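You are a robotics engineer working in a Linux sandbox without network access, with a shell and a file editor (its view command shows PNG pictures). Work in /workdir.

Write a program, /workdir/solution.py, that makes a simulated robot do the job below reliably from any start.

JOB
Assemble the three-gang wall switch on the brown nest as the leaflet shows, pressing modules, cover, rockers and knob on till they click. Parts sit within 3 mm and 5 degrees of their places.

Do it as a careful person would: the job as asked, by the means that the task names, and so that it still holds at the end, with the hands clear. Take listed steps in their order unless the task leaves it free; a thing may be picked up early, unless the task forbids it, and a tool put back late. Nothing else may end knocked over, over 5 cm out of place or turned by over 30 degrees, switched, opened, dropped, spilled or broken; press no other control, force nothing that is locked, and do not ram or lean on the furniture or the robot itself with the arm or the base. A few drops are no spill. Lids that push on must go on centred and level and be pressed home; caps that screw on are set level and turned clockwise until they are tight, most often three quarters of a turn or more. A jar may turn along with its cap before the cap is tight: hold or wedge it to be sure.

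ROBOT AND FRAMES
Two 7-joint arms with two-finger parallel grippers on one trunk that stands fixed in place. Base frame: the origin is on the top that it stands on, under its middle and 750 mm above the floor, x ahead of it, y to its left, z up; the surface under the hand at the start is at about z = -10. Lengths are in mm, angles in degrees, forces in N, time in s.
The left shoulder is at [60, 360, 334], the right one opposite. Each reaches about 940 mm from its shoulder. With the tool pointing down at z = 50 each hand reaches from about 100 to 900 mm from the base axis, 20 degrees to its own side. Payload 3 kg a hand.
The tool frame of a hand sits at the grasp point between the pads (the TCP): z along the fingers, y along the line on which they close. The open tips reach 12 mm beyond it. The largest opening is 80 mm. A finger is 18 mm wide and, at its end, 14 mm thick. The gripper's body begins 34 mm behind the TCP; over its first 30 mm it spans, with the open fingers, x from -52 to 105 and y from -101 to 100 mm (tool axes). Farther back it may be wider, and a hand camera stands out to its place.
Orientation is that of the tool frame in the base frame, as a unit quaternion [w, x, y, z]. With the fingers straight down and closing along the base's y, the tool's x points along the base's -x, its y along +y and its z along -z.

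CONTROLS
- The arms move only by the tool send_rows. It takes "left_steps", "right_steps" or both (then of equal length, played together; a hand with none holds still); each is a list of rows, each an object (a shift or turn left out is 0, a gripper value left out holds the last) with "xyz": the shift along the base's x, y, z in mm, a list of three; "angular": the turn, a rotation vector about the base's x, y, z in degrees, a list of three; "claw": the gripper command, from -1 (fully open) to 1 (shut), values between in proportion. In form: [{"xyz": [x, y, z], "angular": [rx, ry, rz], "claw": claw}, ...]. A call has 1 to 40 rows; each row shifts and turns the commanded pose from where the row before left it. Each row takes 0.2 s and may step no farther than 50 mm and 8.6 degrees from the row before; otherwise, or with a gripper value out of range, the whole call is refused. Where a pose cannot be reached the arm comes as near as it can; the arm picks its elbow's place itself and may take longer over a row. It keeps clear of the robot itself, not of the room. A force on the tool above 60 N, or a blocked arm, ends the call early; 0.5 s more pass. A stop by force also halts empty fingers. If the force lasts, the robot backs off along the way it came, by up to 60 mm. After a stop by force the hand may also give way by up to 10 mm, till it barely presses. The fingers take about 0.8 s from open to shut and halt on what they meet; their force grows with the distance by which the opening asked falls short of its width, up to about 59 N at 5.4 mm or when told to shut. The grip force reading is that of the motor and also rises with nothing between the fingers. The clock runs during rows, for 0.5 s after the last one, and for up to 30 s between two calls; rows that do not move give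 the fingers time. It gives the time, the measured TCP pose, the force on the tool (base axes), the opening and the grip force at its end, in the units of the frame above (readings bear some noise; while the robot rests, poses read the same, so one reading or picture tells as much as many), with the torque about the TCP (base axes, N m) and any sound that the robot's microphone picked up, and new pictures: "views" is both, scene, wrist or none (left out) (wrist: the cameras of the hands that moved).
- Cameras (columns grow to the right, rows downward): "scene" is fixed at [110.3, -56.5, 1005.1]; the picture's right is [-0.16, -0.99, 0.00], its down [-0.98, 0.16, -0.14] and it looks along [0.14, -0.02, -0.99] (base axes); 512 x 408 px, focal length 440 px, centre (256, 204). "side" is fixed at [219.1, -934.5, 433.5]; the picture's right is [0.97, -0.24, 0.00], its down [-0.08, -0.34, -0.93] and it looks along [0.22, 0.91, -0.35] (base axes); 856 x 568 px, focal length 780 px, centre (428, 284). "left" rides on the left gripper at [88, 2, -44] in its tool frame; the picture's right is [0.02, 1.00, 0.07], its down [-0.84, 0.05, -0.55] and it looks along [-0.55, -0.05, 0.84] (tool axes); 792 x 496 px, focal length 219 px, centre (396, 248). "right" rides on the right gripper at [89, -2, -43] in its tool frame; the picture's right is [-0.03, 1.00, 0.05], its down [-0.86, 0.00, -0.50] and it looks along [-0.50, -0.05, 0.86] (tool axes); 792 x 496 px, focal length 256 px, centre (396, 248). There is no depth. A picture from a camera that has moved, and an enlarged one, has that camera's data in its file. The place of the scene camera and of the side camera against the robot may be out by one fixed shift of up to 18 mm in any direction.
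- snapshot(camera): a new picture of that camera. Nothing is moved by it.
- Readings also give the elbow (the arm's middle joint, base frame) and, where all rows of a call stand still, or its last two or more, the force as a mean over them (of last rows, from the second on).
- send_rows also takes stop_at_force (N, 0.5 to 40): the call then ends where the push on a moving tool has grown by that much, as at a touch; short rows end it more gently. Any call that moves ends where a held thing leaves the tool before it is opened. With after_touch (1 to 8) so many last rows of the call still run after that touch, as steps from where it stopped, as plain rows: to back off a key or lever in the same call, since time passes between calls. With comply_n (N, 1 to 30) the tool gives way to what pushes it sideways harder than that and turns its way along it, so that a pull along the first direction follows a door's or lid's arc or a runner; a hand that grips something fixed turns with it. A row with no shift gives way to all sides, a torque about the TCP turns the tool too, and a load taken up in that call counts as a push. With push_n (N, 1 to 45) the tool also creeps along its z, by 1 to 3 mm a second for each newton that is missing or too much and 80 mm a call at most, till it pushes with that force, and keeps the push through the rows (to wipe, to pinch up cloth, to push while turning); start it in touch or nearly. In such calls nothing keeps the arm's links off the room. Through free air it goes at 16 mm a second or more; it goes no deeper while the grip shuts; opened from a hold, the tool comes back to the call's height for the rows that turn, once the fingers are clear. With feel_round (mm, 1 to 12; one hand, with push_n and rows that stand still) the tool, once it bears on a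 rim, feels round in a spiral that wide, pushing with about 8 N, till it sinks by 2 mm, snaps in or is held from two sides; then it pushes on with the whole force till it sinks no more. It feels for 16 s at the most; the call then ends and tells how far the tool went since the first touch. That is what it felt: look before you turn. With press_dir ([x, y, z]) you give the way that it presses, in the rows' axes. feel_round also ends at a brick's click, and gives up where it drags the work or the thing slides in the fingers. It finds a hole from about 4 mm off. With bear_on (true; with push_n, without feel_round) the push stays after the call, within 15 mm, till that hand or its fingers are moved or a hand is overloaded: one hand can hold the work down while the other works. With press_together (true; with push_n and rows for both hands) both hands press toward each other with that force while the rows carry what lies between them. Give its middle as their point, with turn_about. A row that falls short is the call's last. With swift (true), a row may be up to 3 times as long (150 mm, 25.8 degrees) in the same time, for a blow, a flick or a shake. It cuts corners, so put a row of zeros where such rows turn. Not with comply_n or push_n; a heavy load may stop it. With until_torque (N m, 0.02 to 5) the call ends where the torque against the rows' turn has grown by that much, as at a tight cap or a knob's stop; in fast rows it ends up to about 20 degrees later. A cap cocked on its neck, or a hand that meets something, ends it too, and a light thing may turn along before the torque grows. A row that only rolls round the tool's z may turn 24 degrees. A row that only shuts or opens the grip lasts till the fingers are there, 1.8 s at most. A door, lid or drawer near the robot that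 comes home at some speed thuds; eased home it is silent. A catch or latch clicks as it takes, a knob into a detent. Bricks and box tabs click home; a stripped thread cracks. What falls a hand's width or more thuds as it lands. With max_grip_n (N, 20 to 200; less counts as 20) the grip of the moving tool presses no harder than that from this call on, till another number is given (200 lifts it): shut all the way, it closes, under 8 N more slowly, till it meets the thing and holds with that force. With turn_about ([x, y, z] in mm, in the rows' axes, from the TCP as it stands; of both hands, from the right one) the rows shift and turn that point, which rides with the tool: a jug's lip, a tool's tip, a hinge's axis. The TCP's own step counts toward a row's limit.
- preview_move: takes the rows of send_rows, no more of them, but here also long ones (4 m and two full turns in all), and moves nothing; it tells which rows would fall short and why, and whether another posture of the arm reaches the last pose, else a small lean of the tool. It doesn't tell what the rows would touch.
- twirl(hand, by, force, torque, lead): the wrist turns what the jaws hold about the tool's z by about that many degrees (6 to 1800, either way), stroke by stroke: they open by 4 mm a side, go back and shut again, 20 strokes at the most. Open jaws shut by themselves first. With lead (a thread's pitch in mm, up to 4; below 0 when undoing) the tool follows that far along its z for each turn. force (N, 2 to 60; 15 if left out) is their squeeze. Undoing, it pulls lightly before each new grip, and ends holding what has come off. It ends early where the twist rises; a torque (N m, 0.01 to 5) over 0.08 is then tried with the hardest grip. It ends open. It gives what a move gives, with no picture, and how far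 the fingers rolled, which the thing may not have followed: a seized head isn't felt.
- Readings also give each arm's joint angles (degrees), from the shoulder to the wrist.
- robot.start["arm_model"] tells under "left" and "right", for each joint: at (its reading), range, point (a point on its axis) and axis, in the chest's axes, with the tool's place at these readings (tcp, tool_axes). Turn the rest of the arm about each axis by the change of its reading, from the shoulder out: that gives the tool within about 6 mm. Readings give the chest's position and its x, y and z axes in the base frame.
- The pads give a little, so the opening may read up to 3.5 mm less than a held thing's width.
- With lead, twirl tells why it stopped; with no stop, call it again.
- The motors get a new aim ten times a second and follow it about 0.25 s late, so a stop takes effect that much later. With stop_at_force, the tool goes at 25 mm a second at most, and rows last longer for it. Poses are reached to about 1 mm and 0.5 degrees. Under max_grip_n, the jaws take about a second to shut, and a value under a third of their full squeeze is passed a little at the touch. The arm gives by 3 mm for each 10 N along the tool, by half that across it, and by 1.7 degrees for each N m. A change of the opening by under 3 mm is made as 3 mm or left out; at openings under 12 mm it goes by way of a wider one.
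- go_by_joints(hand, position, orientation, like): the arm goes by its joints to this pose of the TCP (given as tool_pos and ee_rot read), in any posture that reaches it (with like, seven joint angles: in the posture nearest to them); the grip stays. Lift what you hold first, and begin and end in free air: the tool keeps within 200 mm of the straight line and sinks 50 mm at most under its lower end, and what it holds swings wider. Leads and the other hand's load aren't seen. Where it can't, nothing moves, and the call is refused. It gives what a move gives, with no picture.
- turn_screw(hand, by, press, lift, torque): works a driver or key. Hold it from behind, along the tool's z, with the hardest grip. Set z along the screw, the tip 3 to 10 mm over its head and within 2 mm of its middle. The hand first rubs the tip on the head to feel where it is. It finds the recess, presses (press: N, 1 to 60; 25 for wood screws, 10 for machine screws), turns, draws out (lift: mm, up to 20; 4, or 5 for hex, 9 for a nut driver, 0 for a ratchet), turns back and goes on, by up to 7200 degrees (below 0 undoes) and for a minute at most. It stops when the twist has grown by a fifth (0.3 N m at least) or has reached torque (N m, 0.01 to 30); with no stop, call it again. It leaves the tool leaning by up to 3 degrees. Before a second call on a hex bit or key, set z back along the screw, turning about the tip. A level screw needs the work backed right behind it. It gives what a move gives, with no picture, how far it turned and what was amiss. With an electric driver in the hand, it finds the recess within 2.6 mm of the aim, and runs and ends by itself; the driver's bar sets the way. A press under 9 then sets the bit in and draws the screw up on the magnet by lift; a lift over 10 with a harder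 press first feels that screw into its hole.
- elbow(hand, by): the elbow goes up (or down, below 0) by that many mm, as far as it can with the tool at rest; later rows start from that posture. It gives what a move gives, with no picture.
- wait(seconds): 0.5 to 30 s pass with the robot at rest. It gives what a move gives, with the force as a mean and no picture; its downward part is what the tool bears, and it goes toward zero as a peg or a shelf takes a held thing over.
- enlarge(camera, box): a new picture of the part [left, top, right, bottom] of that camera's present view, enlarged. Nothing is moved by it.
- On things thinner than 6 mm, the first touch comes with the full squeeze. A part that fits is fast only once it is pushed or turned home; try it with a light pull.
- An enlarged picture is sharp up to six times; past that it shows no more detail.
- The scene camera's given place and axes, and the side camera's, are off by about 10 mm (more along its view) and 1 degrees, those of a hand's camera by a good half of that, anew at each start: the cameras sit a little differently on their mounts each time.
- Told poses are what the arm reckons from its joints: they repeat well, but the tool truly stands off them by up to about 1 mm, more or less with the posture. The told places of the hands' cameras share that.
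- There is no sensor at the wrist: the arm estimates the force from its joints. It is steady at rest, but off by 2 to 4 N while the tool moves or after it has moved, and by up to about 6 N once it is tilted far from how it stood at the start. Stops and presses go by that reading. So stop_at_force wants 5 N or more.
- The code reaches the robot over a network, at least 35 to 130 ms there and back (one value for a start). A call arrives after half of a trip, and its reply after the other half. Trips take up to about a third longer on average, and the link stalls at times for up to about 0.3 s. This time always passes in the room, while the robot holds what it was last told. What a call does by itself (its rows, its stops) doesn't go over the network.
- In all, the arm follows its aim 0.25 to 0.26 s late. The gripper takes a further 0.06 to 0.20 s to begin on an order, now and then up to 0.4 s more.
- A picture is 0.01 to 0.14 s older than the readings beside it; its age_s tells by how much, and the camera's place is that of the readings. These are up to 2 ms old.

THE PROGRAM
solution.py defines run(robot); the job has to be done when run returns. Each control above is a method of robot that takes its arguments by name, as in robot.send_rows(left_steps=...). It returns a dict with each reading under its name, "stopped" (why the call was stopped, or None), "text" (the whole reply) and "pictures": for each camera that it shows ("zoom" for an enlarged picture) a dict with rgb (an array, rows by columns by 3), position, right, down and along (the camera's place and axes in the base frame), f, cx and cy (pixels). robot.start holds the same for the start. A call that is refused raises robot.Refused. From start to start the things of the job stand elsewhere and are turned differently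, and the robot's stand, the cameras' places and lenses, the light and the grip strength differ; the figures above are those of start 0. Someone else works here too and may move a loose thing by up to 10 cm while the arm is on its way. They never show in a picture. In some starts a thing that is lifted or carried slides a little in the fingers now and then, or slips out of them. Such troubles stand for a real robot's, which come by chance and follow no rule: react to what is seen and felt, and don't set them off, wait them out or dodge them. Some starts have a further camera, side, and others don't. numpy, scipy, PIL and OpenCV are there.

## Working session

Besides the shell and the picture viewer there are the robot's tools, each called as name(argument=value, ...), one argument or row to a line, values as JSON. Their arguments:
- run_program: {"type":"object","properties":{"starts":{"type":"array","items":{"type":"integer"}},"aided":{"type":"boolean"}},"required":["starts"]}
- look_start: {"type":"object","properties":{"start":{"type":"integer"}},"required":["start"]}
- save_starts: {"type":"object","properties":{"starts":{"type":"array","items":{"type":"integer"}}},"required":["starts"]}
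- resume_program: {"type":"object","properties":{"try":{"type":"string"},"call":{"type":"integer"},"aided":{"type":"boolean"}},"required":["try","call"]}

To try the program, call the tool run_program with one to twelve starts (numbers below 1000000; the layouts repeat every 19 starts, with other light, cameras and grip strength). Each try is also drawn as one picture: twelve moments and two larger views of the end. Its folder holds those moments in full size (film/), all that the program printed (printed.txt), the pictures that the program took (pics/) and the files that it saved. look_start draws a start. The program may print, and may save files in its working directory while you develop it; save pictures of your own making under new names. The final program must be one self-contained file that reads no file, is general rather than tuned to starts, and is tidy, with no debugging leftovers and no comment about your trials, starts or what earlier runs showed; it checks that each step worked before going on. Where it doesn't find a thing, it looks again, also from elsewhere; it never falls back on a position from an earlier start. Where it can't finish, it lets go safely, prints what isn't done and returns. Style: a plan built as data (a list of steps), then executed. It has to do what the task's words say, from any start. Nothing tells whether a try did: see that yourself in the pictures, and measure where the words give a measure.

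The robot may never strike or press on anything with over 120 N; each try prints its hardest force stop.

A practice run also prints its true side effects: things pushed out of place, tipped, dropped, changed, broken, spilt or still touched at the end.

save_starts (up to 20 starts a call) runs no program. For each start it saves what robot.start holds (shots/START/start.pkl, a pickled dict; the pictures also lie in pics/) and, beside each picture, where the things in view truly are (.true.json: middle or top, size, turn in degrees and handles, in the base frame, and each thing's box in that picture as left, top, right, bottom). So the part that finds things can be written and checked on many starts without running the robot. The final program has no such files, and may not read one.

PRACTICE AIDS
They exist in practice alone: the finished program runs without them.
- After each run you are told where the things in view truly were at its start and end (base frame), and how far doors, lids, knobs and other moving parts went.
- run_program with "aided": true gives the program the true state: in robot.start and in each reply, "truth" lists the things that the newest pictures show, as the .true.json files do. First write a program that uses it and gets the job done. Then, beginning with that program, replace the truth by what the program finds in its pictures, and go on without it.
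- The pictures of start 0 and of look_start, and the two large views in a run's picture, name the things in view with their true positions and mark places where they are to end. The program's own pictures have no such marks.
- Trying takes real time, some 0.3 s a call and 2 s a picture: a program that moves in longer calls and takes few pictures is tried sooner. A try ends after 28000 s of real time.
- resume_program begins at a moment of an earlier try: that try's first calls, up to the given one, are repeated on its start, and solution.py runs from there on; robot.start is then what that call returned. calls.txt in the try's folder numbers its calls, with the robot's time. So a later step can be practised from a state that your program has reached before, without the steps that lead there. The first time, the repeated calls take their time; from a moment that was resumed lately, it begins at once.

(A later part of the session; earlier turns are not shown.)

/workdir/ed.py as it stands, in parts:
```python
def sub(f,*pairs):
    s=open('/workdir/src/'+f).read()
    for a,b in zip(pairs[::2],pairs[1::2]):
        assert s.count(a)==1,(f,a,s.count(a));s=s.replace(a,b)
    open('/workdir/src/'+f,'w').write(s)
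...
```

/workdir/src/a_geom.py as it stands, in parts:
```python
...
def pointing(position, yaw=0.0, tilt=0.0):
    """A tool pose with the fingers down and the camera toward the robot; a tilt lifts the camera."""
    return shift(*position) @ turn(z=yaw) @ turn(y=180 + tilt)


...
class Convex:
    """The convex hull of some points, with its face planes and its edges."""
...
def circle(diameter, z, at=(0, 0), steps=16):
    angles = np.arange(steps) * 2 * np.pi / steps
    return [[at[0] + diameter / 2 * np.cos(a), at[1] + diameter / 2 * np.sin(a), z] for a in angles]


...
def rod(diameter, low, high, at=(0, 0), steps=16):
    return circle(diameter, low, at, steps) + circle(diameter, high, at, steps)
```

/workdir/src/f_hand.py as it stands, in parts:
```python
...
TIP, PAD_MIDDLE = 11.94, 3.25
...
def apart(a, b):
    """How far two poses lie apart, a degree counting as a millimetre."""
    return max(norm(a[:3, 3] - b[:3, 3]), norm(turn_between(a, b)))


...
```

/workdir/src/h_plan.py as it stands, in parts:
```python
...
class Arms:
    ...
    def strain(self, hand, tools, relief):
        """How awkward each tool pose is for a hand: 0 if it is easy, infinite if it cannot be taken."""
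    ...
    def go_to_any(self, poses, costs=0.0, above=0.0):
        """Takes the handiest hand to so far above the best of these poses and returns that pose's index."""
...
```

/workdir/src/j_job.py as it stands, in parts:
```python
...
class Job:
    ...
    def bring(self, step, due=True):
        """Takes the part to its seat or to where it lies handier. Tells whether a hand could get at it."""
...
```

```bash
cd /workdir && awk 'length>120{print FILENAME":"FNR": "$0}' src/*.py; wc src/*.py; cat mk.sh; cat ed.py
```

```text
src/b_shapes.py:30:     solids += [Convex(rod(13, 8, 9, at) + circle(8, 13.5, at), "white") for at in itertools.product((-58, 58), (-38, 38))]
src/h_plan.py:116:         table = np.array([self.strain(hand, np.reshape(poses, (-1, 4, 4)), relief) + costs + 1.5 * (hand is not self.active)
src/i_scout.py:46:         tries = np.repeat(tries[np.argsort(-score)[:20]], 60, 0) + scatter * random.normal(0, [12, 12, 4, 0.04], (1200, 4))
src/j_job.py:66:         self.arms.go_to_any([pointing((*spot, bench.table + TIP + 50)) for spot in spots], np.linspace(0, 2, len(spots)))
src/j_job.py:177:         near = sorted((step for step in self.plan if gaps.get(step.part, np.inf) < 120), key=lambda step: gaps[step.part])
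   207    908   7542 src/a_geom.py
   212   1376  10226 src/b_shapes.py
   204   1289  10735 src/c_fit.py
   164   1103   8953 src/d_colour.py
   100    646   5311 src/e_chain.py
   231   1128  10704 src/f_hand.py
   120    678   6255 src/g_bench.py
   293   1810  15785 src/h_plan.py
   254   1751  15031 src/i_scout.py
   363   1962  17971 src/j_job.py
  2148  12651 108513 total
cat src/*.py z_debug.py > solution.py; python3 -m pyflakes solution.py 2>/dev/null | head; python3 -c "import ast;ast.parse(open(\"solution.py\").read())"
def sub(f,*pairs):
    s=open('/workdir/src/'+f).read()
    for a,b in zip(pairs[::2],pairs[1::2]):
        assert s.count(a)==1,(f,a,s.count(a));s=s.replace(a,b)
    open('/workdir/src/'+f,'w').write(s)
def between(f,a,b,new):
    s=open('/workdir/src/'+f).read();assert s.count(a)==1,(a,s.count(a));i=s.index(a);j=s.index(b,i+1) if b else len(s)
    open('/workdir/src/'+f,'w').write(s[:i]+new+s[j:])
```

```bash
cd /workdir && cat src/j_job.py
```

```text
# ----------------------------------------------------------------------------------------------
# The job
# ----------------------------------------------------------------------------------------------

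COVER_SEAT, ROCKER_SEAT, KNOB_SEAT = GRID_TOP - 3.9, GRID_TOP + 5, GRID_TOP + 10.75
RIM = 15    # a part that stops this far over its seat has not found its opening
ROUNDS, PRESSES = 24, 3
GENTLE_PUSH, LIGHT_PUSH, FULL_PUSH = 6, 18, 49


@dataclass(frozen=True)
class Step:
    part: str
    slot: int       # -1 is left, 1 is right
    height: float   # of the part's seat over the nest's foot
    entry: float    # how far over its seat the part begins to engage
    slant: float = 5.0      # how far it may lean and still go home under a push
    hooks: bool = False     # whether it goes on with one edge first
    clicks: bool = True


def make_plan(modules, caps):
    """The leaflet's steps, given the modules and the parts on them from left to right."""
    return [Step("grid frame", 0, BAR_TOP, 5, clicks=False),
            *(Step(modules[slot + 1], slot, GRID_TOP, 18.2, slant=16) for slot in (0, 1, -1)),
            Step("cover frame", 0, COVER_SEAT, 10, hooks=True),
            *(Step(name, caps.index(name) - 1, ROCKER_SEAT, 5) for name in ("red rocker", "white rocker")),
            Step("knob", caps.index("knob") - 1, KNOB_SEAT, 9, slant=10)]


@dataclass
class Load:
    part: Thing
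    hold: np.ndarray    # the tool's pose in the held part's frame
    width: float
    origin: np.ndarray  # where the part lay


class Job:
    def __init__(self, robot):
        self.link = Link(robot)
        self.arms = Arms(self.link)
        self.bench, self.scout, self.planner = self.arms.bench, Scout(self.arms), Planner(self.arms)
        self.plan, self.load = [], None

    def get_ready(self):
        """Calibrates the cameras high over the bench, maps it and feels for the table's height."""
        for hand in self.arms.hands:
            hand.move(shift(-30, 0, 390 - hand.pose[2, 3]) @ hand.pose, within=5)
        for hand in self.arms.hands:
            for yaw in (0, 30, -30):
                hand.move(pointing(hand.shoulder + [340, 0, 46], yaw, 55), within=5)
                if hand.calibrate():
                    break
            else:
                raise Trouble(f"the {hand.side} camera does not show its fingers")
        self.arms.left.move(self.arms.left.parking, within=5)
        self.scout.survey()
        self.feel_table()

    def feel_table(self):
        bench = self.bench
        room = VOXEL * ndimage.distance_transform_edt(bench.bare)
        cost = norm(COARSE_PLACES - [350, -100]) + 10 * np.maximum(60 - room, 0)
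        spots = COARSE_PLACES.reshape(-1, 2)[np.argsort(cost, None)[:600:20]]
        self.arms.go_to_any([pointing((*spot, bench.table + TIP + 50)) for spot in spots], np.linspace(0, 2, len(spots)))
        hand = self.arms.active
        hand.move(shift(z=-32) @ hand.pose)
        if not hand.feel_toward([shift(z=-40) @ hand.pose], 2, 6):
            raise Trouble("the table was not felt")
        bench.table = hand.pose[2, 3] - TIP - 0.4
        hand.rise(50)

    def find_things(self):
        """Finds the nest and by it the size of things, then the grid with its stand, then the other parts."""
        bench, scout = self.bench, self.scout
        nest, grid, stand = bench.nest, bench.things["grid frame"], bench.stand
        self.need(nest)
        scout.look_from(nest.middle, 230, tilts=(20, 35))
        view = scout.view(nest, apply(nest.pose, nest.shape.points), 10)
        nest.pose, _ = fit_pose([view], nest.shape, nest.pose, (6, 6, 0, 0, 0, 3, 3), 8)
        bench.size = size_of(nest.pose)
        self.need(grid)
        if grid.pose[2, 3] > bench.table + STAND_TOP / 2:
            under = shift(z=bench.table - grid.pose[2, 3]) @ grid.pose
            view = scout.view(stand, apply(under, stand.shape.points), 15)
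            stand.pose, _ = fit_pose([view], stand.shape, under, (11, 11, 0, 0, 0, 9, 0), 13)
        scout.find(*bench.things.values())

    def need(self, thing):
        for _ in range(2):
            self.scout.find(thing)
        if thing.pose is None:
            raise Trouble(f"the {thing.name} was not found")

    def seat(self, step):
        return rigid(self.bench.nest.pose @ shift(step.slot * SLOT_PITCH, 0, step.height))

    def lies_within(self, step, beside, over, turned):
        """Whether the part lies no farther than that beside its seat and over it, and is turned no more."""
        part, seat = self.bench.things[step.part], self.seat(step)
        offset = apply(inv(seat), part.pose[:3, 3])
        return (norm(offset[:2]) < beside and abs(offset[2]) < over
                and norm(turn_between(part.nearest_alike(seat, part.pose), rigid(part.pose))) < turned)

    def carry_out(self, step):
        """Brings the part to its seat and presses it home, going by what is seen and heard after each action."""
        part, presses = self.bench.things[step.part], 0
        self.link.clicks = 0
        for _ in range(ROUNDS):
            self.need(part)
            silent = step.clicks and not self.link.clicks
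            home = self.lies_within(step, 4, 3.5, 10) if self.link.clicks else self.lies_within(step, 2, 2.5, 4)
            if home and (not silent or presses == PRESSES):
                part.pose, part.seated = self.seat(step) @ grow(self.bench.size), True
                if silent:
                    print(f"The {part.name} sits in its place, but no click was heard.")
                return
            try:
                if presses < PRESSES and self.lies_within(step, 5, step.entry + 1, step.slant):
                    presses += 1
                    self.press(part, step)
                else:
                    presses = 0
                    if not self.bring(step):
                        self.make_room(part)
            except Trouble as trouble:
                print(f"{part.name}: {trouble}; trying again")
                self.let_go()
        raise Trouble(f"the {part.name} could not be fitted")

    def bring(self, step, due=True):
        """Takes the part to its seat or to where it lies handier. Tells whether a hand could get at it."""
        part = self.bench.things[step.part]
        move = self.reach_for(part, self.seat(step), due)
        if move is None:
            return False
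        self.pick(part, move)
        self.carry(move.goal)
        if move.to_seat:
            self.insert(part, step)
            self.release()
            self.inspect(part, step)
        else:
            self.measure_hold(part, self.scout.view(part, apply(self.held_pose(), part.shape.points), 10))
            self.lower(move.goal)
            rest = self.planner.settled(part, self.held_pose())
            topples = norm(turn_between(move.goal, rigid(rest))) > TOPPLE
            self.release(topples)
            part.pose = None if topples else rest
        return True

    def reach_for(self, part, seat, due):
        """Brings a hand over the part, sees that it still lies there and returns the move to make, if there is one."""
        for _ in range(4):
            move = self.planner.next_move(part, seat, due)
            if move is None:
                return None
            move.hand.set_opening(move.grip.width + 2 * PLAY)
            before = part.pose
            if not self.scout.check(part):
                move.hand.shunned.append(move.take)
                raise Trouble("it is not where it was")
            part.pose = part.nearest_alike(part.pose, before)
            if apart(rigid(before), rigid(part.pose)) < 4:
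                return replace(move, take=rigid(part.pose) @ move.grip.hold)
        raise Trouble("it cannot be measured well")

    def make_room(self, part):
        """Looks again for a part that cannot be gripped and, if it truly lies so, lays a neighbour aside."""
        before, part.pose = part.middle, None
        self.scout.find(part)
        if part.pose is None or norm(part.middle - before) > 6:
            return
        gaps = {name: norm(thing.middle - before) - thing.shape.radius for name, thing in self.bench.things.items()
                if thing.pose is not None and not thing.seated and thing is not part}
        near = sorted((step for step in self.plan if gaps.get(step.part, np.inf) < 120), key=lambda step: gaps[step.part])
        if not any(self.bring(step, due=False) for step in near):
            raise Trouble("no hand can grip it where it lies")

    def pick(self, part, move):
        hand, back = move.hand, move.grip.back
        gate = move.take @ back
        over = shift(z=apply(part.pose, part.shape.points)[:, 2].max() + TIP + 6 - gate[2, 3]) @ gate
        hand.move(over)
        hand.line_up(over, [(0, 0, 0)], 0.5)
        touched = hand.feel_toward([shift(z=gate[2, 3] - hand.pose[2, 3]) @ hand.pose @ inv(back)], 2.5, 7)
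        short = (hand.pose - move.take)[:3, 3]
        if touched and short[2] > max(move.grip.bite - 0.5, 2) or norm(short[:2]) > 2.5:
            hand.shunned.append(move.take)
            hand.move(over, within=np.inf)
            raise Trouble("the fingers did not get around it")
        hand.set_opening(0)
        hold = move.grip.hold @ shift(*apply(inv(move.take), hand.pose[:3, 3]) * [1, 0, 1])
        hand.move(hand.pose @ back, pace=10, within=np.inf)
        if not -3.5 < hand.opening - move.grip.width < 3.5:
            raise Trouble(f"the fingers closed to {hand.opening:.0f} mm instead of {move.grip.width:.0f}")
        self.load = Load(part, hold, hand.opening, rigid(part.pose))
        part.pose = None

    def held_pose(self):
        return self.arms.active.pose @ inv(self.load.hold) @ grow(self.bench.size)

    def carry(self, goal):
        part, hold, size = self.load.part, self.load.hold, self.bench.size
        hover = hover_height(part, goal, size, self.bench.relief(floor=UNSEEN))
        if not self.arms.go(self.arms.active, goal @ hold, hover, [load_points(part, hold, size)]):
            raise Trouble("there is no way to carry it")

    def measure_hold(self, part, view):
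        """Sees how the part sits in the fingers."""
        hand, hold = self.arms.active, self.load.hold
        tool, held = view.pose @ inv(hand.mount), inv(hold) @ grow(self.bench.size)
        change, quality = align([(view, part.shape, lambda by: tool @ nudge(np.eye(4), by) @ held)],
                                (7, 0.4, 7, 3, 12, 2, 0), 9)
        held = nudge(np.eye(4), change) @ held
        if quality < 0.35 or hand.opening < self.load.width - 3 or not colours_fit(view, part.shape, tool @ held):
            raise Trouble("it does not show in the fingers")
        self.load.hold = inv(part.nearest_alike(rigid(held), inv(hold)))

    def aim(self, part, step, aside):
        """Lines the held part up over its seat, or so far aside of it, by views that show both.

        Returns the seat and how far over it the part must be let go for the fingers to stay clear.
        """
        hand = self.arms.active
        for look in range(5):
            view = self.scout.view_of_work(part, self.held_pose())
            self.measure_hold(part, view)
            self.scout.follow_work(view)
            seat = part.nearest_alike(self.seat(step) @ shift(aside), self.held_pose())
            gap = release_gaps((seat @ self.load.hold)[None], self.load.width, self.bench.relief())[0]
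            if gap > part.drop + 1.5:
                raise Trouble("it has slid in the fingers")
            over = shift(z=max(step.entry * self.bench.size, gap) + 2.5) @ seat @ self.load.hold
            if look and apart(over, hand.pose) < 1.5:
                break
            hand.move(shift(z=max(hand.pose[2, 3] - over[2, 3], 0)) @ over, pace=10)
            if hand.feel_toward([over], 4, 8):
                hand.rise(6)
        hand.line_up(over, apply(inv(self.load.hold), 0.7 * part.shape.points * [1, 1, 0]), 0.25)
        return seat, gap

    def insert(self, part, step):
        """Sets the held part in as deep as the fingers allow; aims anew if it comes down askew or on a rim."""
        hand, asides = self.arms.active, (0, 1.8, -1.8)
        may_wedge = step.entry > RIM and self.load.width < 30   # a deep part pivots in a grip across its width
        for _ in range(4):
            seat, gap = self.aim(part, step, asides[0])
            if step.hooks:
                self.hook_on(shift(z=step.entry * self.bench.size) @ seat)
            floor = (seat @ self.load.hold)[2, 3] + gap - step.hooks
            hand.push_down(GENTLE_PUSH if may_wedge else LIGHT_PUSH, floor)
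            if not self.link.clicks and hand.pose[2, 3] > floor + 2.5:
                self.measure_hold(part, self.scout.view_of_work(part, self.held_pose()))
            miss = (self.held_pose() - seat)[:3, 3]
            centred = norm(miss[:2]) < 2.5
            if self.link.clicks or centred and miss[2] < RIM:
                return
            asides = np.roll(asides, int(centred))
            hand.rise(15)
        raise Trouble("it does not go in")

    def hook_on(self, level):
        """Dips the held frame's far edge behind the modules and draws it against them, so the near edge clears them."""
        hold = self.load.hold
        far = -np.copysign(1, hold[1, 3])
        dipped = shift(y=-far * WINDOW / 2) @ turn(x=-far * 4) @ shift(y=far * WINDOW / 2)
        stages = (shift(0, 1.5 * far, 2.5), shift(y=1.5 * far) @ dipped, shift(y=-1.8 * far) @ dipped,
                  shift(0, -1.5 * far, -2))
        self.arms.active.feel_toward([level @ stage @ hold for stage in stages], 0.8, 14)

    def lower(self, goal):
        """Lowers the held part straight down till it touches or is level with its goal."""
        hand = self.arms.active
        hand.feel_toward([shift(z=(goal @ self.load.hold)[2, 3] - hand.pose[2, 3]) @ hand.pose], 2, 9)

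    def release(self, topples=False):
        hand, part = self.arms.active, self.load.part
        part.settle(self.held_pose())
        hand.set_opening(self.load.width + (20 if topples else 2 * PLAY))
        self.load = None
        if topples:
            hand.feel_toward(retreat(hand.pose, self.bench.table), 4, 12)
        hand.rise(30)

    def inspect(self, part, step):
        """Sees how the part lies on its seat; forgets its pose if it is not there."""
        seat = part.nearest_alike(self.seat(step) @ grow(self.bench.size), part.pose)
        view = self.scout.view_of_work(part, shift(z=3) @ seat)
        level = [fit_pose([view], part.shape, seat, (2, 2, 4, 0, 0, 2, 0), 4)]
        askew = [fit_pose([view], part.shape, pose, (3, 3, 6, 8, 8, 3, 0), 6)
                 for pose in (seat, shift(z=step.entry / 2) @ seat, part.pose)]
        quality, pose = better(*(best_of(fit[::-1] for fit in fits if colours_fit(view, part.shape, fit[0]))
                                 for fits in (level, askew)))
        part.pose = pose if quality > 0.4 else None
        self.scout.follow_work(view)

    def press(self, part, step):
        """Sets the fingertips on the part, draws it straight and presses harder and harder till it clicks."""
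        bench, seat = self.bench, self.seat(step)
        others, alone = bench.relief(part), bench.relief_of(part.shape, seat @ grow(bench.size))
        options = []
        for (rank, push), yaw, side in itertools.product(enumerate(part.pushes), (0, 180), (-1, 1)):
            fingers = finger_points(push.opening * bench.size)
            tool = seat @ pointing((side * push.offset, 0, 0), push.yaw + yaw)
            tool = shift(z=-alone.headroom(apply(tool, fingers), 0)) @ tool
            if others.headroom(apply(tool, fingers), 0) > 0.3:
                options.append((tool, push.opening * bench.size, 2 * rank))
        tools, openings, ranks = zip(*options)
        index = self.arms.go_to_any(tools, np.array(ranks), step.entry + 16)
        hand, tool = self.arms.active, tools[index]
        hand.set_opening(openings[index])
        tips = apply(tool, [0, 0, TIP])
        amiss = apply(rigid(part.nearest_alike(part.pose, seat)) @ inv(seat), tips) - tips
        over = shift(z=7) @ shift(*amiss) @ tool
        hand.feel_toward([over], 4, 6)
        hand.line_up(over, [(0, 0, 0)], 0.6)
        hand.push_down(FULL_PUSH if step.clicks else LIGHT_PUSH, tool[2, 3] - 4, -1.3 * amiss[:2])
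        hand.rise(45)
        self.inspect(part, step)

    def put_back(self):
        """Sets the held part down where it came from, or else on a free spot."""
        bench, hand, part, origin = self.bench, self.arms.active, self.load.part, self.load.origin
        goals = [origin] + [rigid(part.shape.resting(origin @ grow(bench.size), spot, bench.table))
                            for spot in bench.free_spots(part, 4)]
        for goal in goals:
            with suppress(Trouble):
                if hand.holds():
                    self.carry(goal)
                break
        if hand.holds():
            self.lower(goal)
            self.release()

    def let_go(self):
        """Puts back what the hand still holds, and takes the fingers clear."""
        hand = self.arms.active
        if self.load is not None:
            hand.rise(15)
            self.put_back()
        if self.load is not None:
            self.load.part.last_place, self.load = hand.pose[:3, 3], None
        if hand.pose[2, 3] < self.bench.table + 110:
            hand.set_opening(hand.opening + PLAY)
            hand.rise(20)


def run(robot):
    job = Job(robot)
    try:
        job.get_ready()
        job.plan = make_plan(*job.scout.read_leaflet())
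        job.find_things()
        for step in job.plan:
            job.carry_out(step)
    except Trouble as trouble:
        left = [name for name, thing in job.bench.things.items() if thing.pinches and not thing.seated]
        print(f"Stopped because {trouble}. Not fitted: {', '.join(left)}.")
    with suppress(Trouble):
        job.arms.park()
```

```bash
cd /workdir && sed -n 24,34p src/b_shapes.py; sed -n 112,120p src/h_plan.py; sed -n 42,49p src/i_scout.py
```

```text
def nest_shape():
    solids = [Convex(block(139.2, 99.6, 1, 7) + block(137.2, 97.6, 0, 8), "steel"),
              Convex(block(44.4, 1, 13.9, 26.2, at=(0, -37.25)), "white")]
    solids += [Convex(block(74.9, 13.55, 8, BAR_TOP, at=(0, y)), "brown") for y in (-30.87, 30.87)]
    solids += [Convex(rod(13, 8, 9, at) + circle(8, 13.5, at), "white") for at in itertools.product((-58, 58), (-38, 38))]
    return Shape(solids, spacing=2.5)


def stand_shape():

    def go_to_any(self, poses, costs=0.0, above=0.0):
        """Takes the handiest hand to so far above the best of these poses and returns that pose's index."""
        relief = self.bench.relief()
        table = np.array([self.strain(hand, np.reshape(poses, (-1, 4, 4)), relief) + costs + 1.5 * (hand is not self.active)
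                          + [apart(hand.pose, pose) / 400 for pose in poses] for hand in self.hands])
        for side, index in zip(*np.unravel_index(np.argsort(table, None)[:8], table.shape)):
            if np.isfinite(table[side, index]) and self.go(self.hands[side], poses[index], above):
                return index
        flat = (points[:, 0] + 1j * points[:, 1]) * tries[:, 3:] * np.exp(1j * np.radians(tries[:, 2:3]))
        world = np.stack([flat.real + tries[:, :1], flat.imag + tries[:, 1:2], table + points[:, 2] * tries[:, 3:]], -1)
        score = sum(ndimage.map_coordinates(white, np.moveaxis(view.project(world) / 4, -1, 0), order=0) @ weights
                    for white, view in zip(maps, views))
        tries = np.repeat(tries[np.argsort(-score)[:20]], 60, 0) + scatter * random.normal(0, [12, 12, 4, 0.04], (1200, 4))
    x, y, yaw, _ = tries.mean(0)
    return shift(x, y, table) @ turn(z=yaw)
```

```bash
cd /workdir && cat > e1.py <<'E'
from ed import *
sub('b_shapes.py','''    solids += [Convex(rod(13, 8, 9, at) + circle(8, 13.5, at), "white") for at in itertools.product((-58, 58), (-38, 38))]
''','''    solids += [Convex(rod(13, 8, 9, at) + circle(8, 13.5, at), "white")
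               for at in itertools.product((-58, 58), (-38, 38))]
''')
sub('h_plan.py','''        table = np.array([self.strain(hand, np.reshape(poses, (-1, 4, 4)), relief) + costs + 1.5 * (hand is not self.active)
                          + [apart(hand.pose, pose) / 400 for pose in poses] for hand in self.hands])
''','''        table = np.array([self.strain(hand, np.reshape(poses, (-1, 4, 4)), relief) + 1.5 * (hand is not self.active)
                          + costs + [apart(hand.pose, pose) / 400 for pose in poses] for hand in self.hands])
''')
sub('i_scout.py','''        tries = np.repeat(tries[np.argsort(-score)[:20]], 60, 0) + scatter * random.normal(0, [12, 12, 4, 0.04], (1200, 4))
''','''        best = tries[np.argsort(-score)[:20]]
        tries = np.repeat(best, 60, 0) + scatter * random.normal(0, [12, 12, 4, 0.04], (1200, 4))
''')
sub('j_job.py','''        self.arms.go_to_any([pointing((*spot, bench.table + TIP + 50)) for spot in spots], np.linspace(0, 2, len(spots)))
''','''        poses = [pointing((*spot, bench.table + TIP + 50)) for spot in spots]
        self.arms.go_to_any(poses, np.linspace(0, 2, len(poses)))
''','''        near = sorted((step for step in self.plan if gaps.get(step.part, np.inf) < 120), key=lambda step: gaps[step.part])
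        if not any(self.bring(step, due=False) for step in near):
''','''        near = [step for step in self.plan if gaps.get(step.part, np.inf) < 120]
        if not any(self.bring(step, due=False) for step in sorted(near, key=lambda step: gaps[step.part])):
''')
E
python3 e1.py; sed -n 30,50p src/i_scout.py | grep -n best; awk 'length>120{print FILENAME":"FNR}' src/*.py; sh mk.sh; cat z_debug.py; cat dl.sh
```

```text
17:        best = tries[np.argsort(-score)[:20]]
18:        tries = np.repeat(best, 60, 0) + scatter * random.normal(0, [12, 12, 4, 0.04], (1200, 4))


# ---- debug tail (not part of the final program)
import pickle as _pk, time as _tm, builtins as _bi, traceback as _tb
np.set_printoptions(precision=1,suppress=True,linewidth=200)
_T0=_tm.time();_F=open('debug.txt','w');_V=[];_FITS=[];_J=[];_SUM=[];_PF=[0]
def _log(*a): _bi.print('%4.0f'%(_tm.time()-_T0),*a,file=_F,flush=True)
def print(*a): _log('PRINT',*a);_SUM.append('!'+(lambda t:'SLIP' if 'left the tool' in t else t[:150] if t.startswith('Stopped') else t.split(': ',1)[-1].replace('; trying again','')[:70])(' '.join(map(str,a))))
def _wrap(owner,name,after):
    f=owner[name] if isinstance(owner,dict) else getattr(owner,name)
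    def g(*a,**k):
        r=f(*a,**k)
        try: after(r,*a,**k)
        except Exception as e: _log('LOGERR',name,repr(e))
        return r
    owner.__setitem__(name,g) if isinstance(owner,dict) else setattr(owner,name,g)
def _p(T): return 'None' if T is None else '%s yaw%.1f tilt%.1f'%(T[:3,3],heading(T[:3,1])-90,np.degrees(np.arccos(np.clip(rigid(T)[2,2],-1,1))))
def _tp(T): return '%s yaw%.0f tilt%.0f'%(T[:3,3],heading(T[:3,1])-90,np.degrees(np.arcsin(np.clip(T[2,0],-1,1))))
def _look(v,h,*a,**k): v.id=len(_V);_V.append(dict(jpg=cv2.imencode('.png',v.rgb)[1],pose=v.pose,focal=v.focal,centre=v.centre,cast=v.cast,mat=v.mat,tool=h.pose,width=h.opening,side=h.side))
_wrap(Hand,'look',_look)
def _name(shape):
    for t in([*_J[0].bench.things.values(),_J[0].bench.stand,_J[0].bench.leaflet] if _J else []):
        if t.shape is shape: return t.name
    return ([k for k,v in globals().items() if v is shape and k[0]!='_']+['stand'])[0]
def _align(r,sights,spread,reach):
    v,sh,f=sights[-1];n=_name(sh)
    _FITS.append(dict(view=v.id,name=n,pose=f(r[0]),start=f(0*r[0]),q=r[1],screens=[(_name(s),p) for s,p in v.screens],spread=spread,reach=reach))
    if _tb.extract_stack(limit=4)[0].name!='judge': _log('   fit#%d v%d'%(len(_FITS)-1,v.id),n,'q%.2f'%r[1],r[0])
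_wrap(globals(),'align',_align)
def _judge(r,s,v,t,poses,*a):
    k=[i for i in range(len(_FITS)-len(poses),len(_FITS)) if np.allclose(_FITS[i]['pose'],r[1])] if len(poses) else []
    _log('  judge',_tb.extract_stack(limit=3)[0].name,t.name,'v%d'%v.id,'%.2f'%r[0],*(['fit#%d q%.2f'%(k[0],_FITS[k[0]]['q']),_p(r[1]),'d',(r[1]-_FITS[k[0]]['start'])[:3,3]] if k else []))
_wrap(Scout,'judge',_judge)
def _call(r,s,c,**k):
    if c=='preview_move' and 'every row is in reach' not in r['text']: _log('  preview',r['text'][:260])
    if c in('send_rows','go_by_joints','elbow','wait'):
        h='left' if 'left_steps' in k or k.get('hand')=='left' else 'right';rows=k.get(h+'_steps',[]);o={a:b for a,b in k.items() if a not in(h+'_steps','max_grip_n','hand','position','orientation','like')}
        _log('   ',c[:4],h[0],len(rows),o or '','t%.0f'%r['clock'],r[h+'_tool_pos'],'F',r[h+'_ft_force'],'w',r[h+'_width'],('q %s'%np.round(r[h+'_joint angles']).astype(int)) if len(rows)>8 or not rows else '',r.get('heard') or '',('STOP '+r['stopped'][:120]) if r['stopped'] else '')
        if r.get('heard'): _SUM.append(str(r['heard'])+'%.0f'%max(_PF[-4:]))
        _PF.append(r[h+'_ft_force'][2])
_wrap(Link,'call',_call)
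_lc=Link.call
def _lc2(s,c,**k):
    try: return _lc(s,c,**k)
    except Trouble as e: _log('  REFUSED',str(e)[:400]);raise
Link.call=_lc2
_wrap(Arms,'go',lambda r,a,h,p,*x:r or (_log('NOGO',h.side,_tp(p)),_SUM.append('nogo')))
_wrap(Hand,'swing',lambda r,h,w,*a:r or (_log('NOSWING',h.side,*w.round().astype(int)),_SUM.append('noswing')))
_wrap(Job,'__init__',lambda r,j,*a:_J.append(j))
_wrap(Job,'feel_table',lambda r,j:_log('TABLE',j.bench.table))
_wrap(Job,'find_things',lambda r,j:(_log('SIZE',j.bench.size),_SUM.append('table %.1f size %.3f'%(j.bench.table,j.bench.size)),[_log('FOUND',t.name,_p(t.pose)) for t in j.bench.things.values()]))
_wrap(globals(),'read_order',lambda r,*a:(_log('ORDER',r),_SUM.append(''.join(n[0] for n in r or '?'))))
def _nm(r,s,part,seat,*a):
    m=r
    if m: _log('MOVE',part.name,m.hand.side,'seat' if m.to_seat else 'DETOUR','cost %.1f'%m.cost,'w%.0f'%m.grip.width,'take',_tp(m.take),'put',_tp(m.goal@m.grip.hold))
_wrap(Planner,'next_move',_nm)
_wrap(Job,'pick',lambda r,j,p,m:_SUM.append(p.name[:4]+':'+m.hand.side[0].upper()+('' if m.to_seat else '~')))
_wrap(Hand,'push_down',lambda r,h,f,*a:h.link.clicks or f<30 or _SUM.append('NOCLICK'))
_wrap(Job,'carry_out',lambda r,j,s:_log('DONE',s.part))
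_run=run
def run(robot):
    try: _run(robot)
    except Exception as e: _log(_tb.format_exc());_SUM.insert(0,'CRASH %r in %s'%(e,_tb.extract_tb(e.__traceback__)[-1].name))
    finally:
        b=_J[0].bench
        _pk.dump(dict(views=_V,fits=_FITS,ground=b.ground.astype(np.float16),table=b.table,size=b.size,nest=b.nest.pose,leaflet=b.leaflet.pose,stand=b.stand.pose),open('log.pkl','wb'))
        _bi.print(' '.join(k+('x%d'%n if n>1 else '') for k,n in((k,len(list(g))) for k,g in itertools.groupby(_SUM)))[:900],'| %.0f s'%(_tm.time()-_T0))
_wrap(Scout,'confirm',lambda r,s,t,sc,p:_log('CONFIRM',t.name,'%.2f'%sc,_p(p),'->',_p(r)))
# compact log:  sh dl.sh RUN 'sedrange'
sed -n "$2p" runs/$1/debug.txt | grep -v -E "send . 1  t" | sed -E 's/row [0-9, ]+\(/(/; s/STOP stopped in row/STOP/; s/ \((left|right) hand\): the force on the tool changed.*//; s/ +/ /g; s/, /,/g; s/stop_at_force/saf/; s/[{}'"'"']//g; s/send //; s/ module//; s/judge //' | cut -c1-${3:-170}
```

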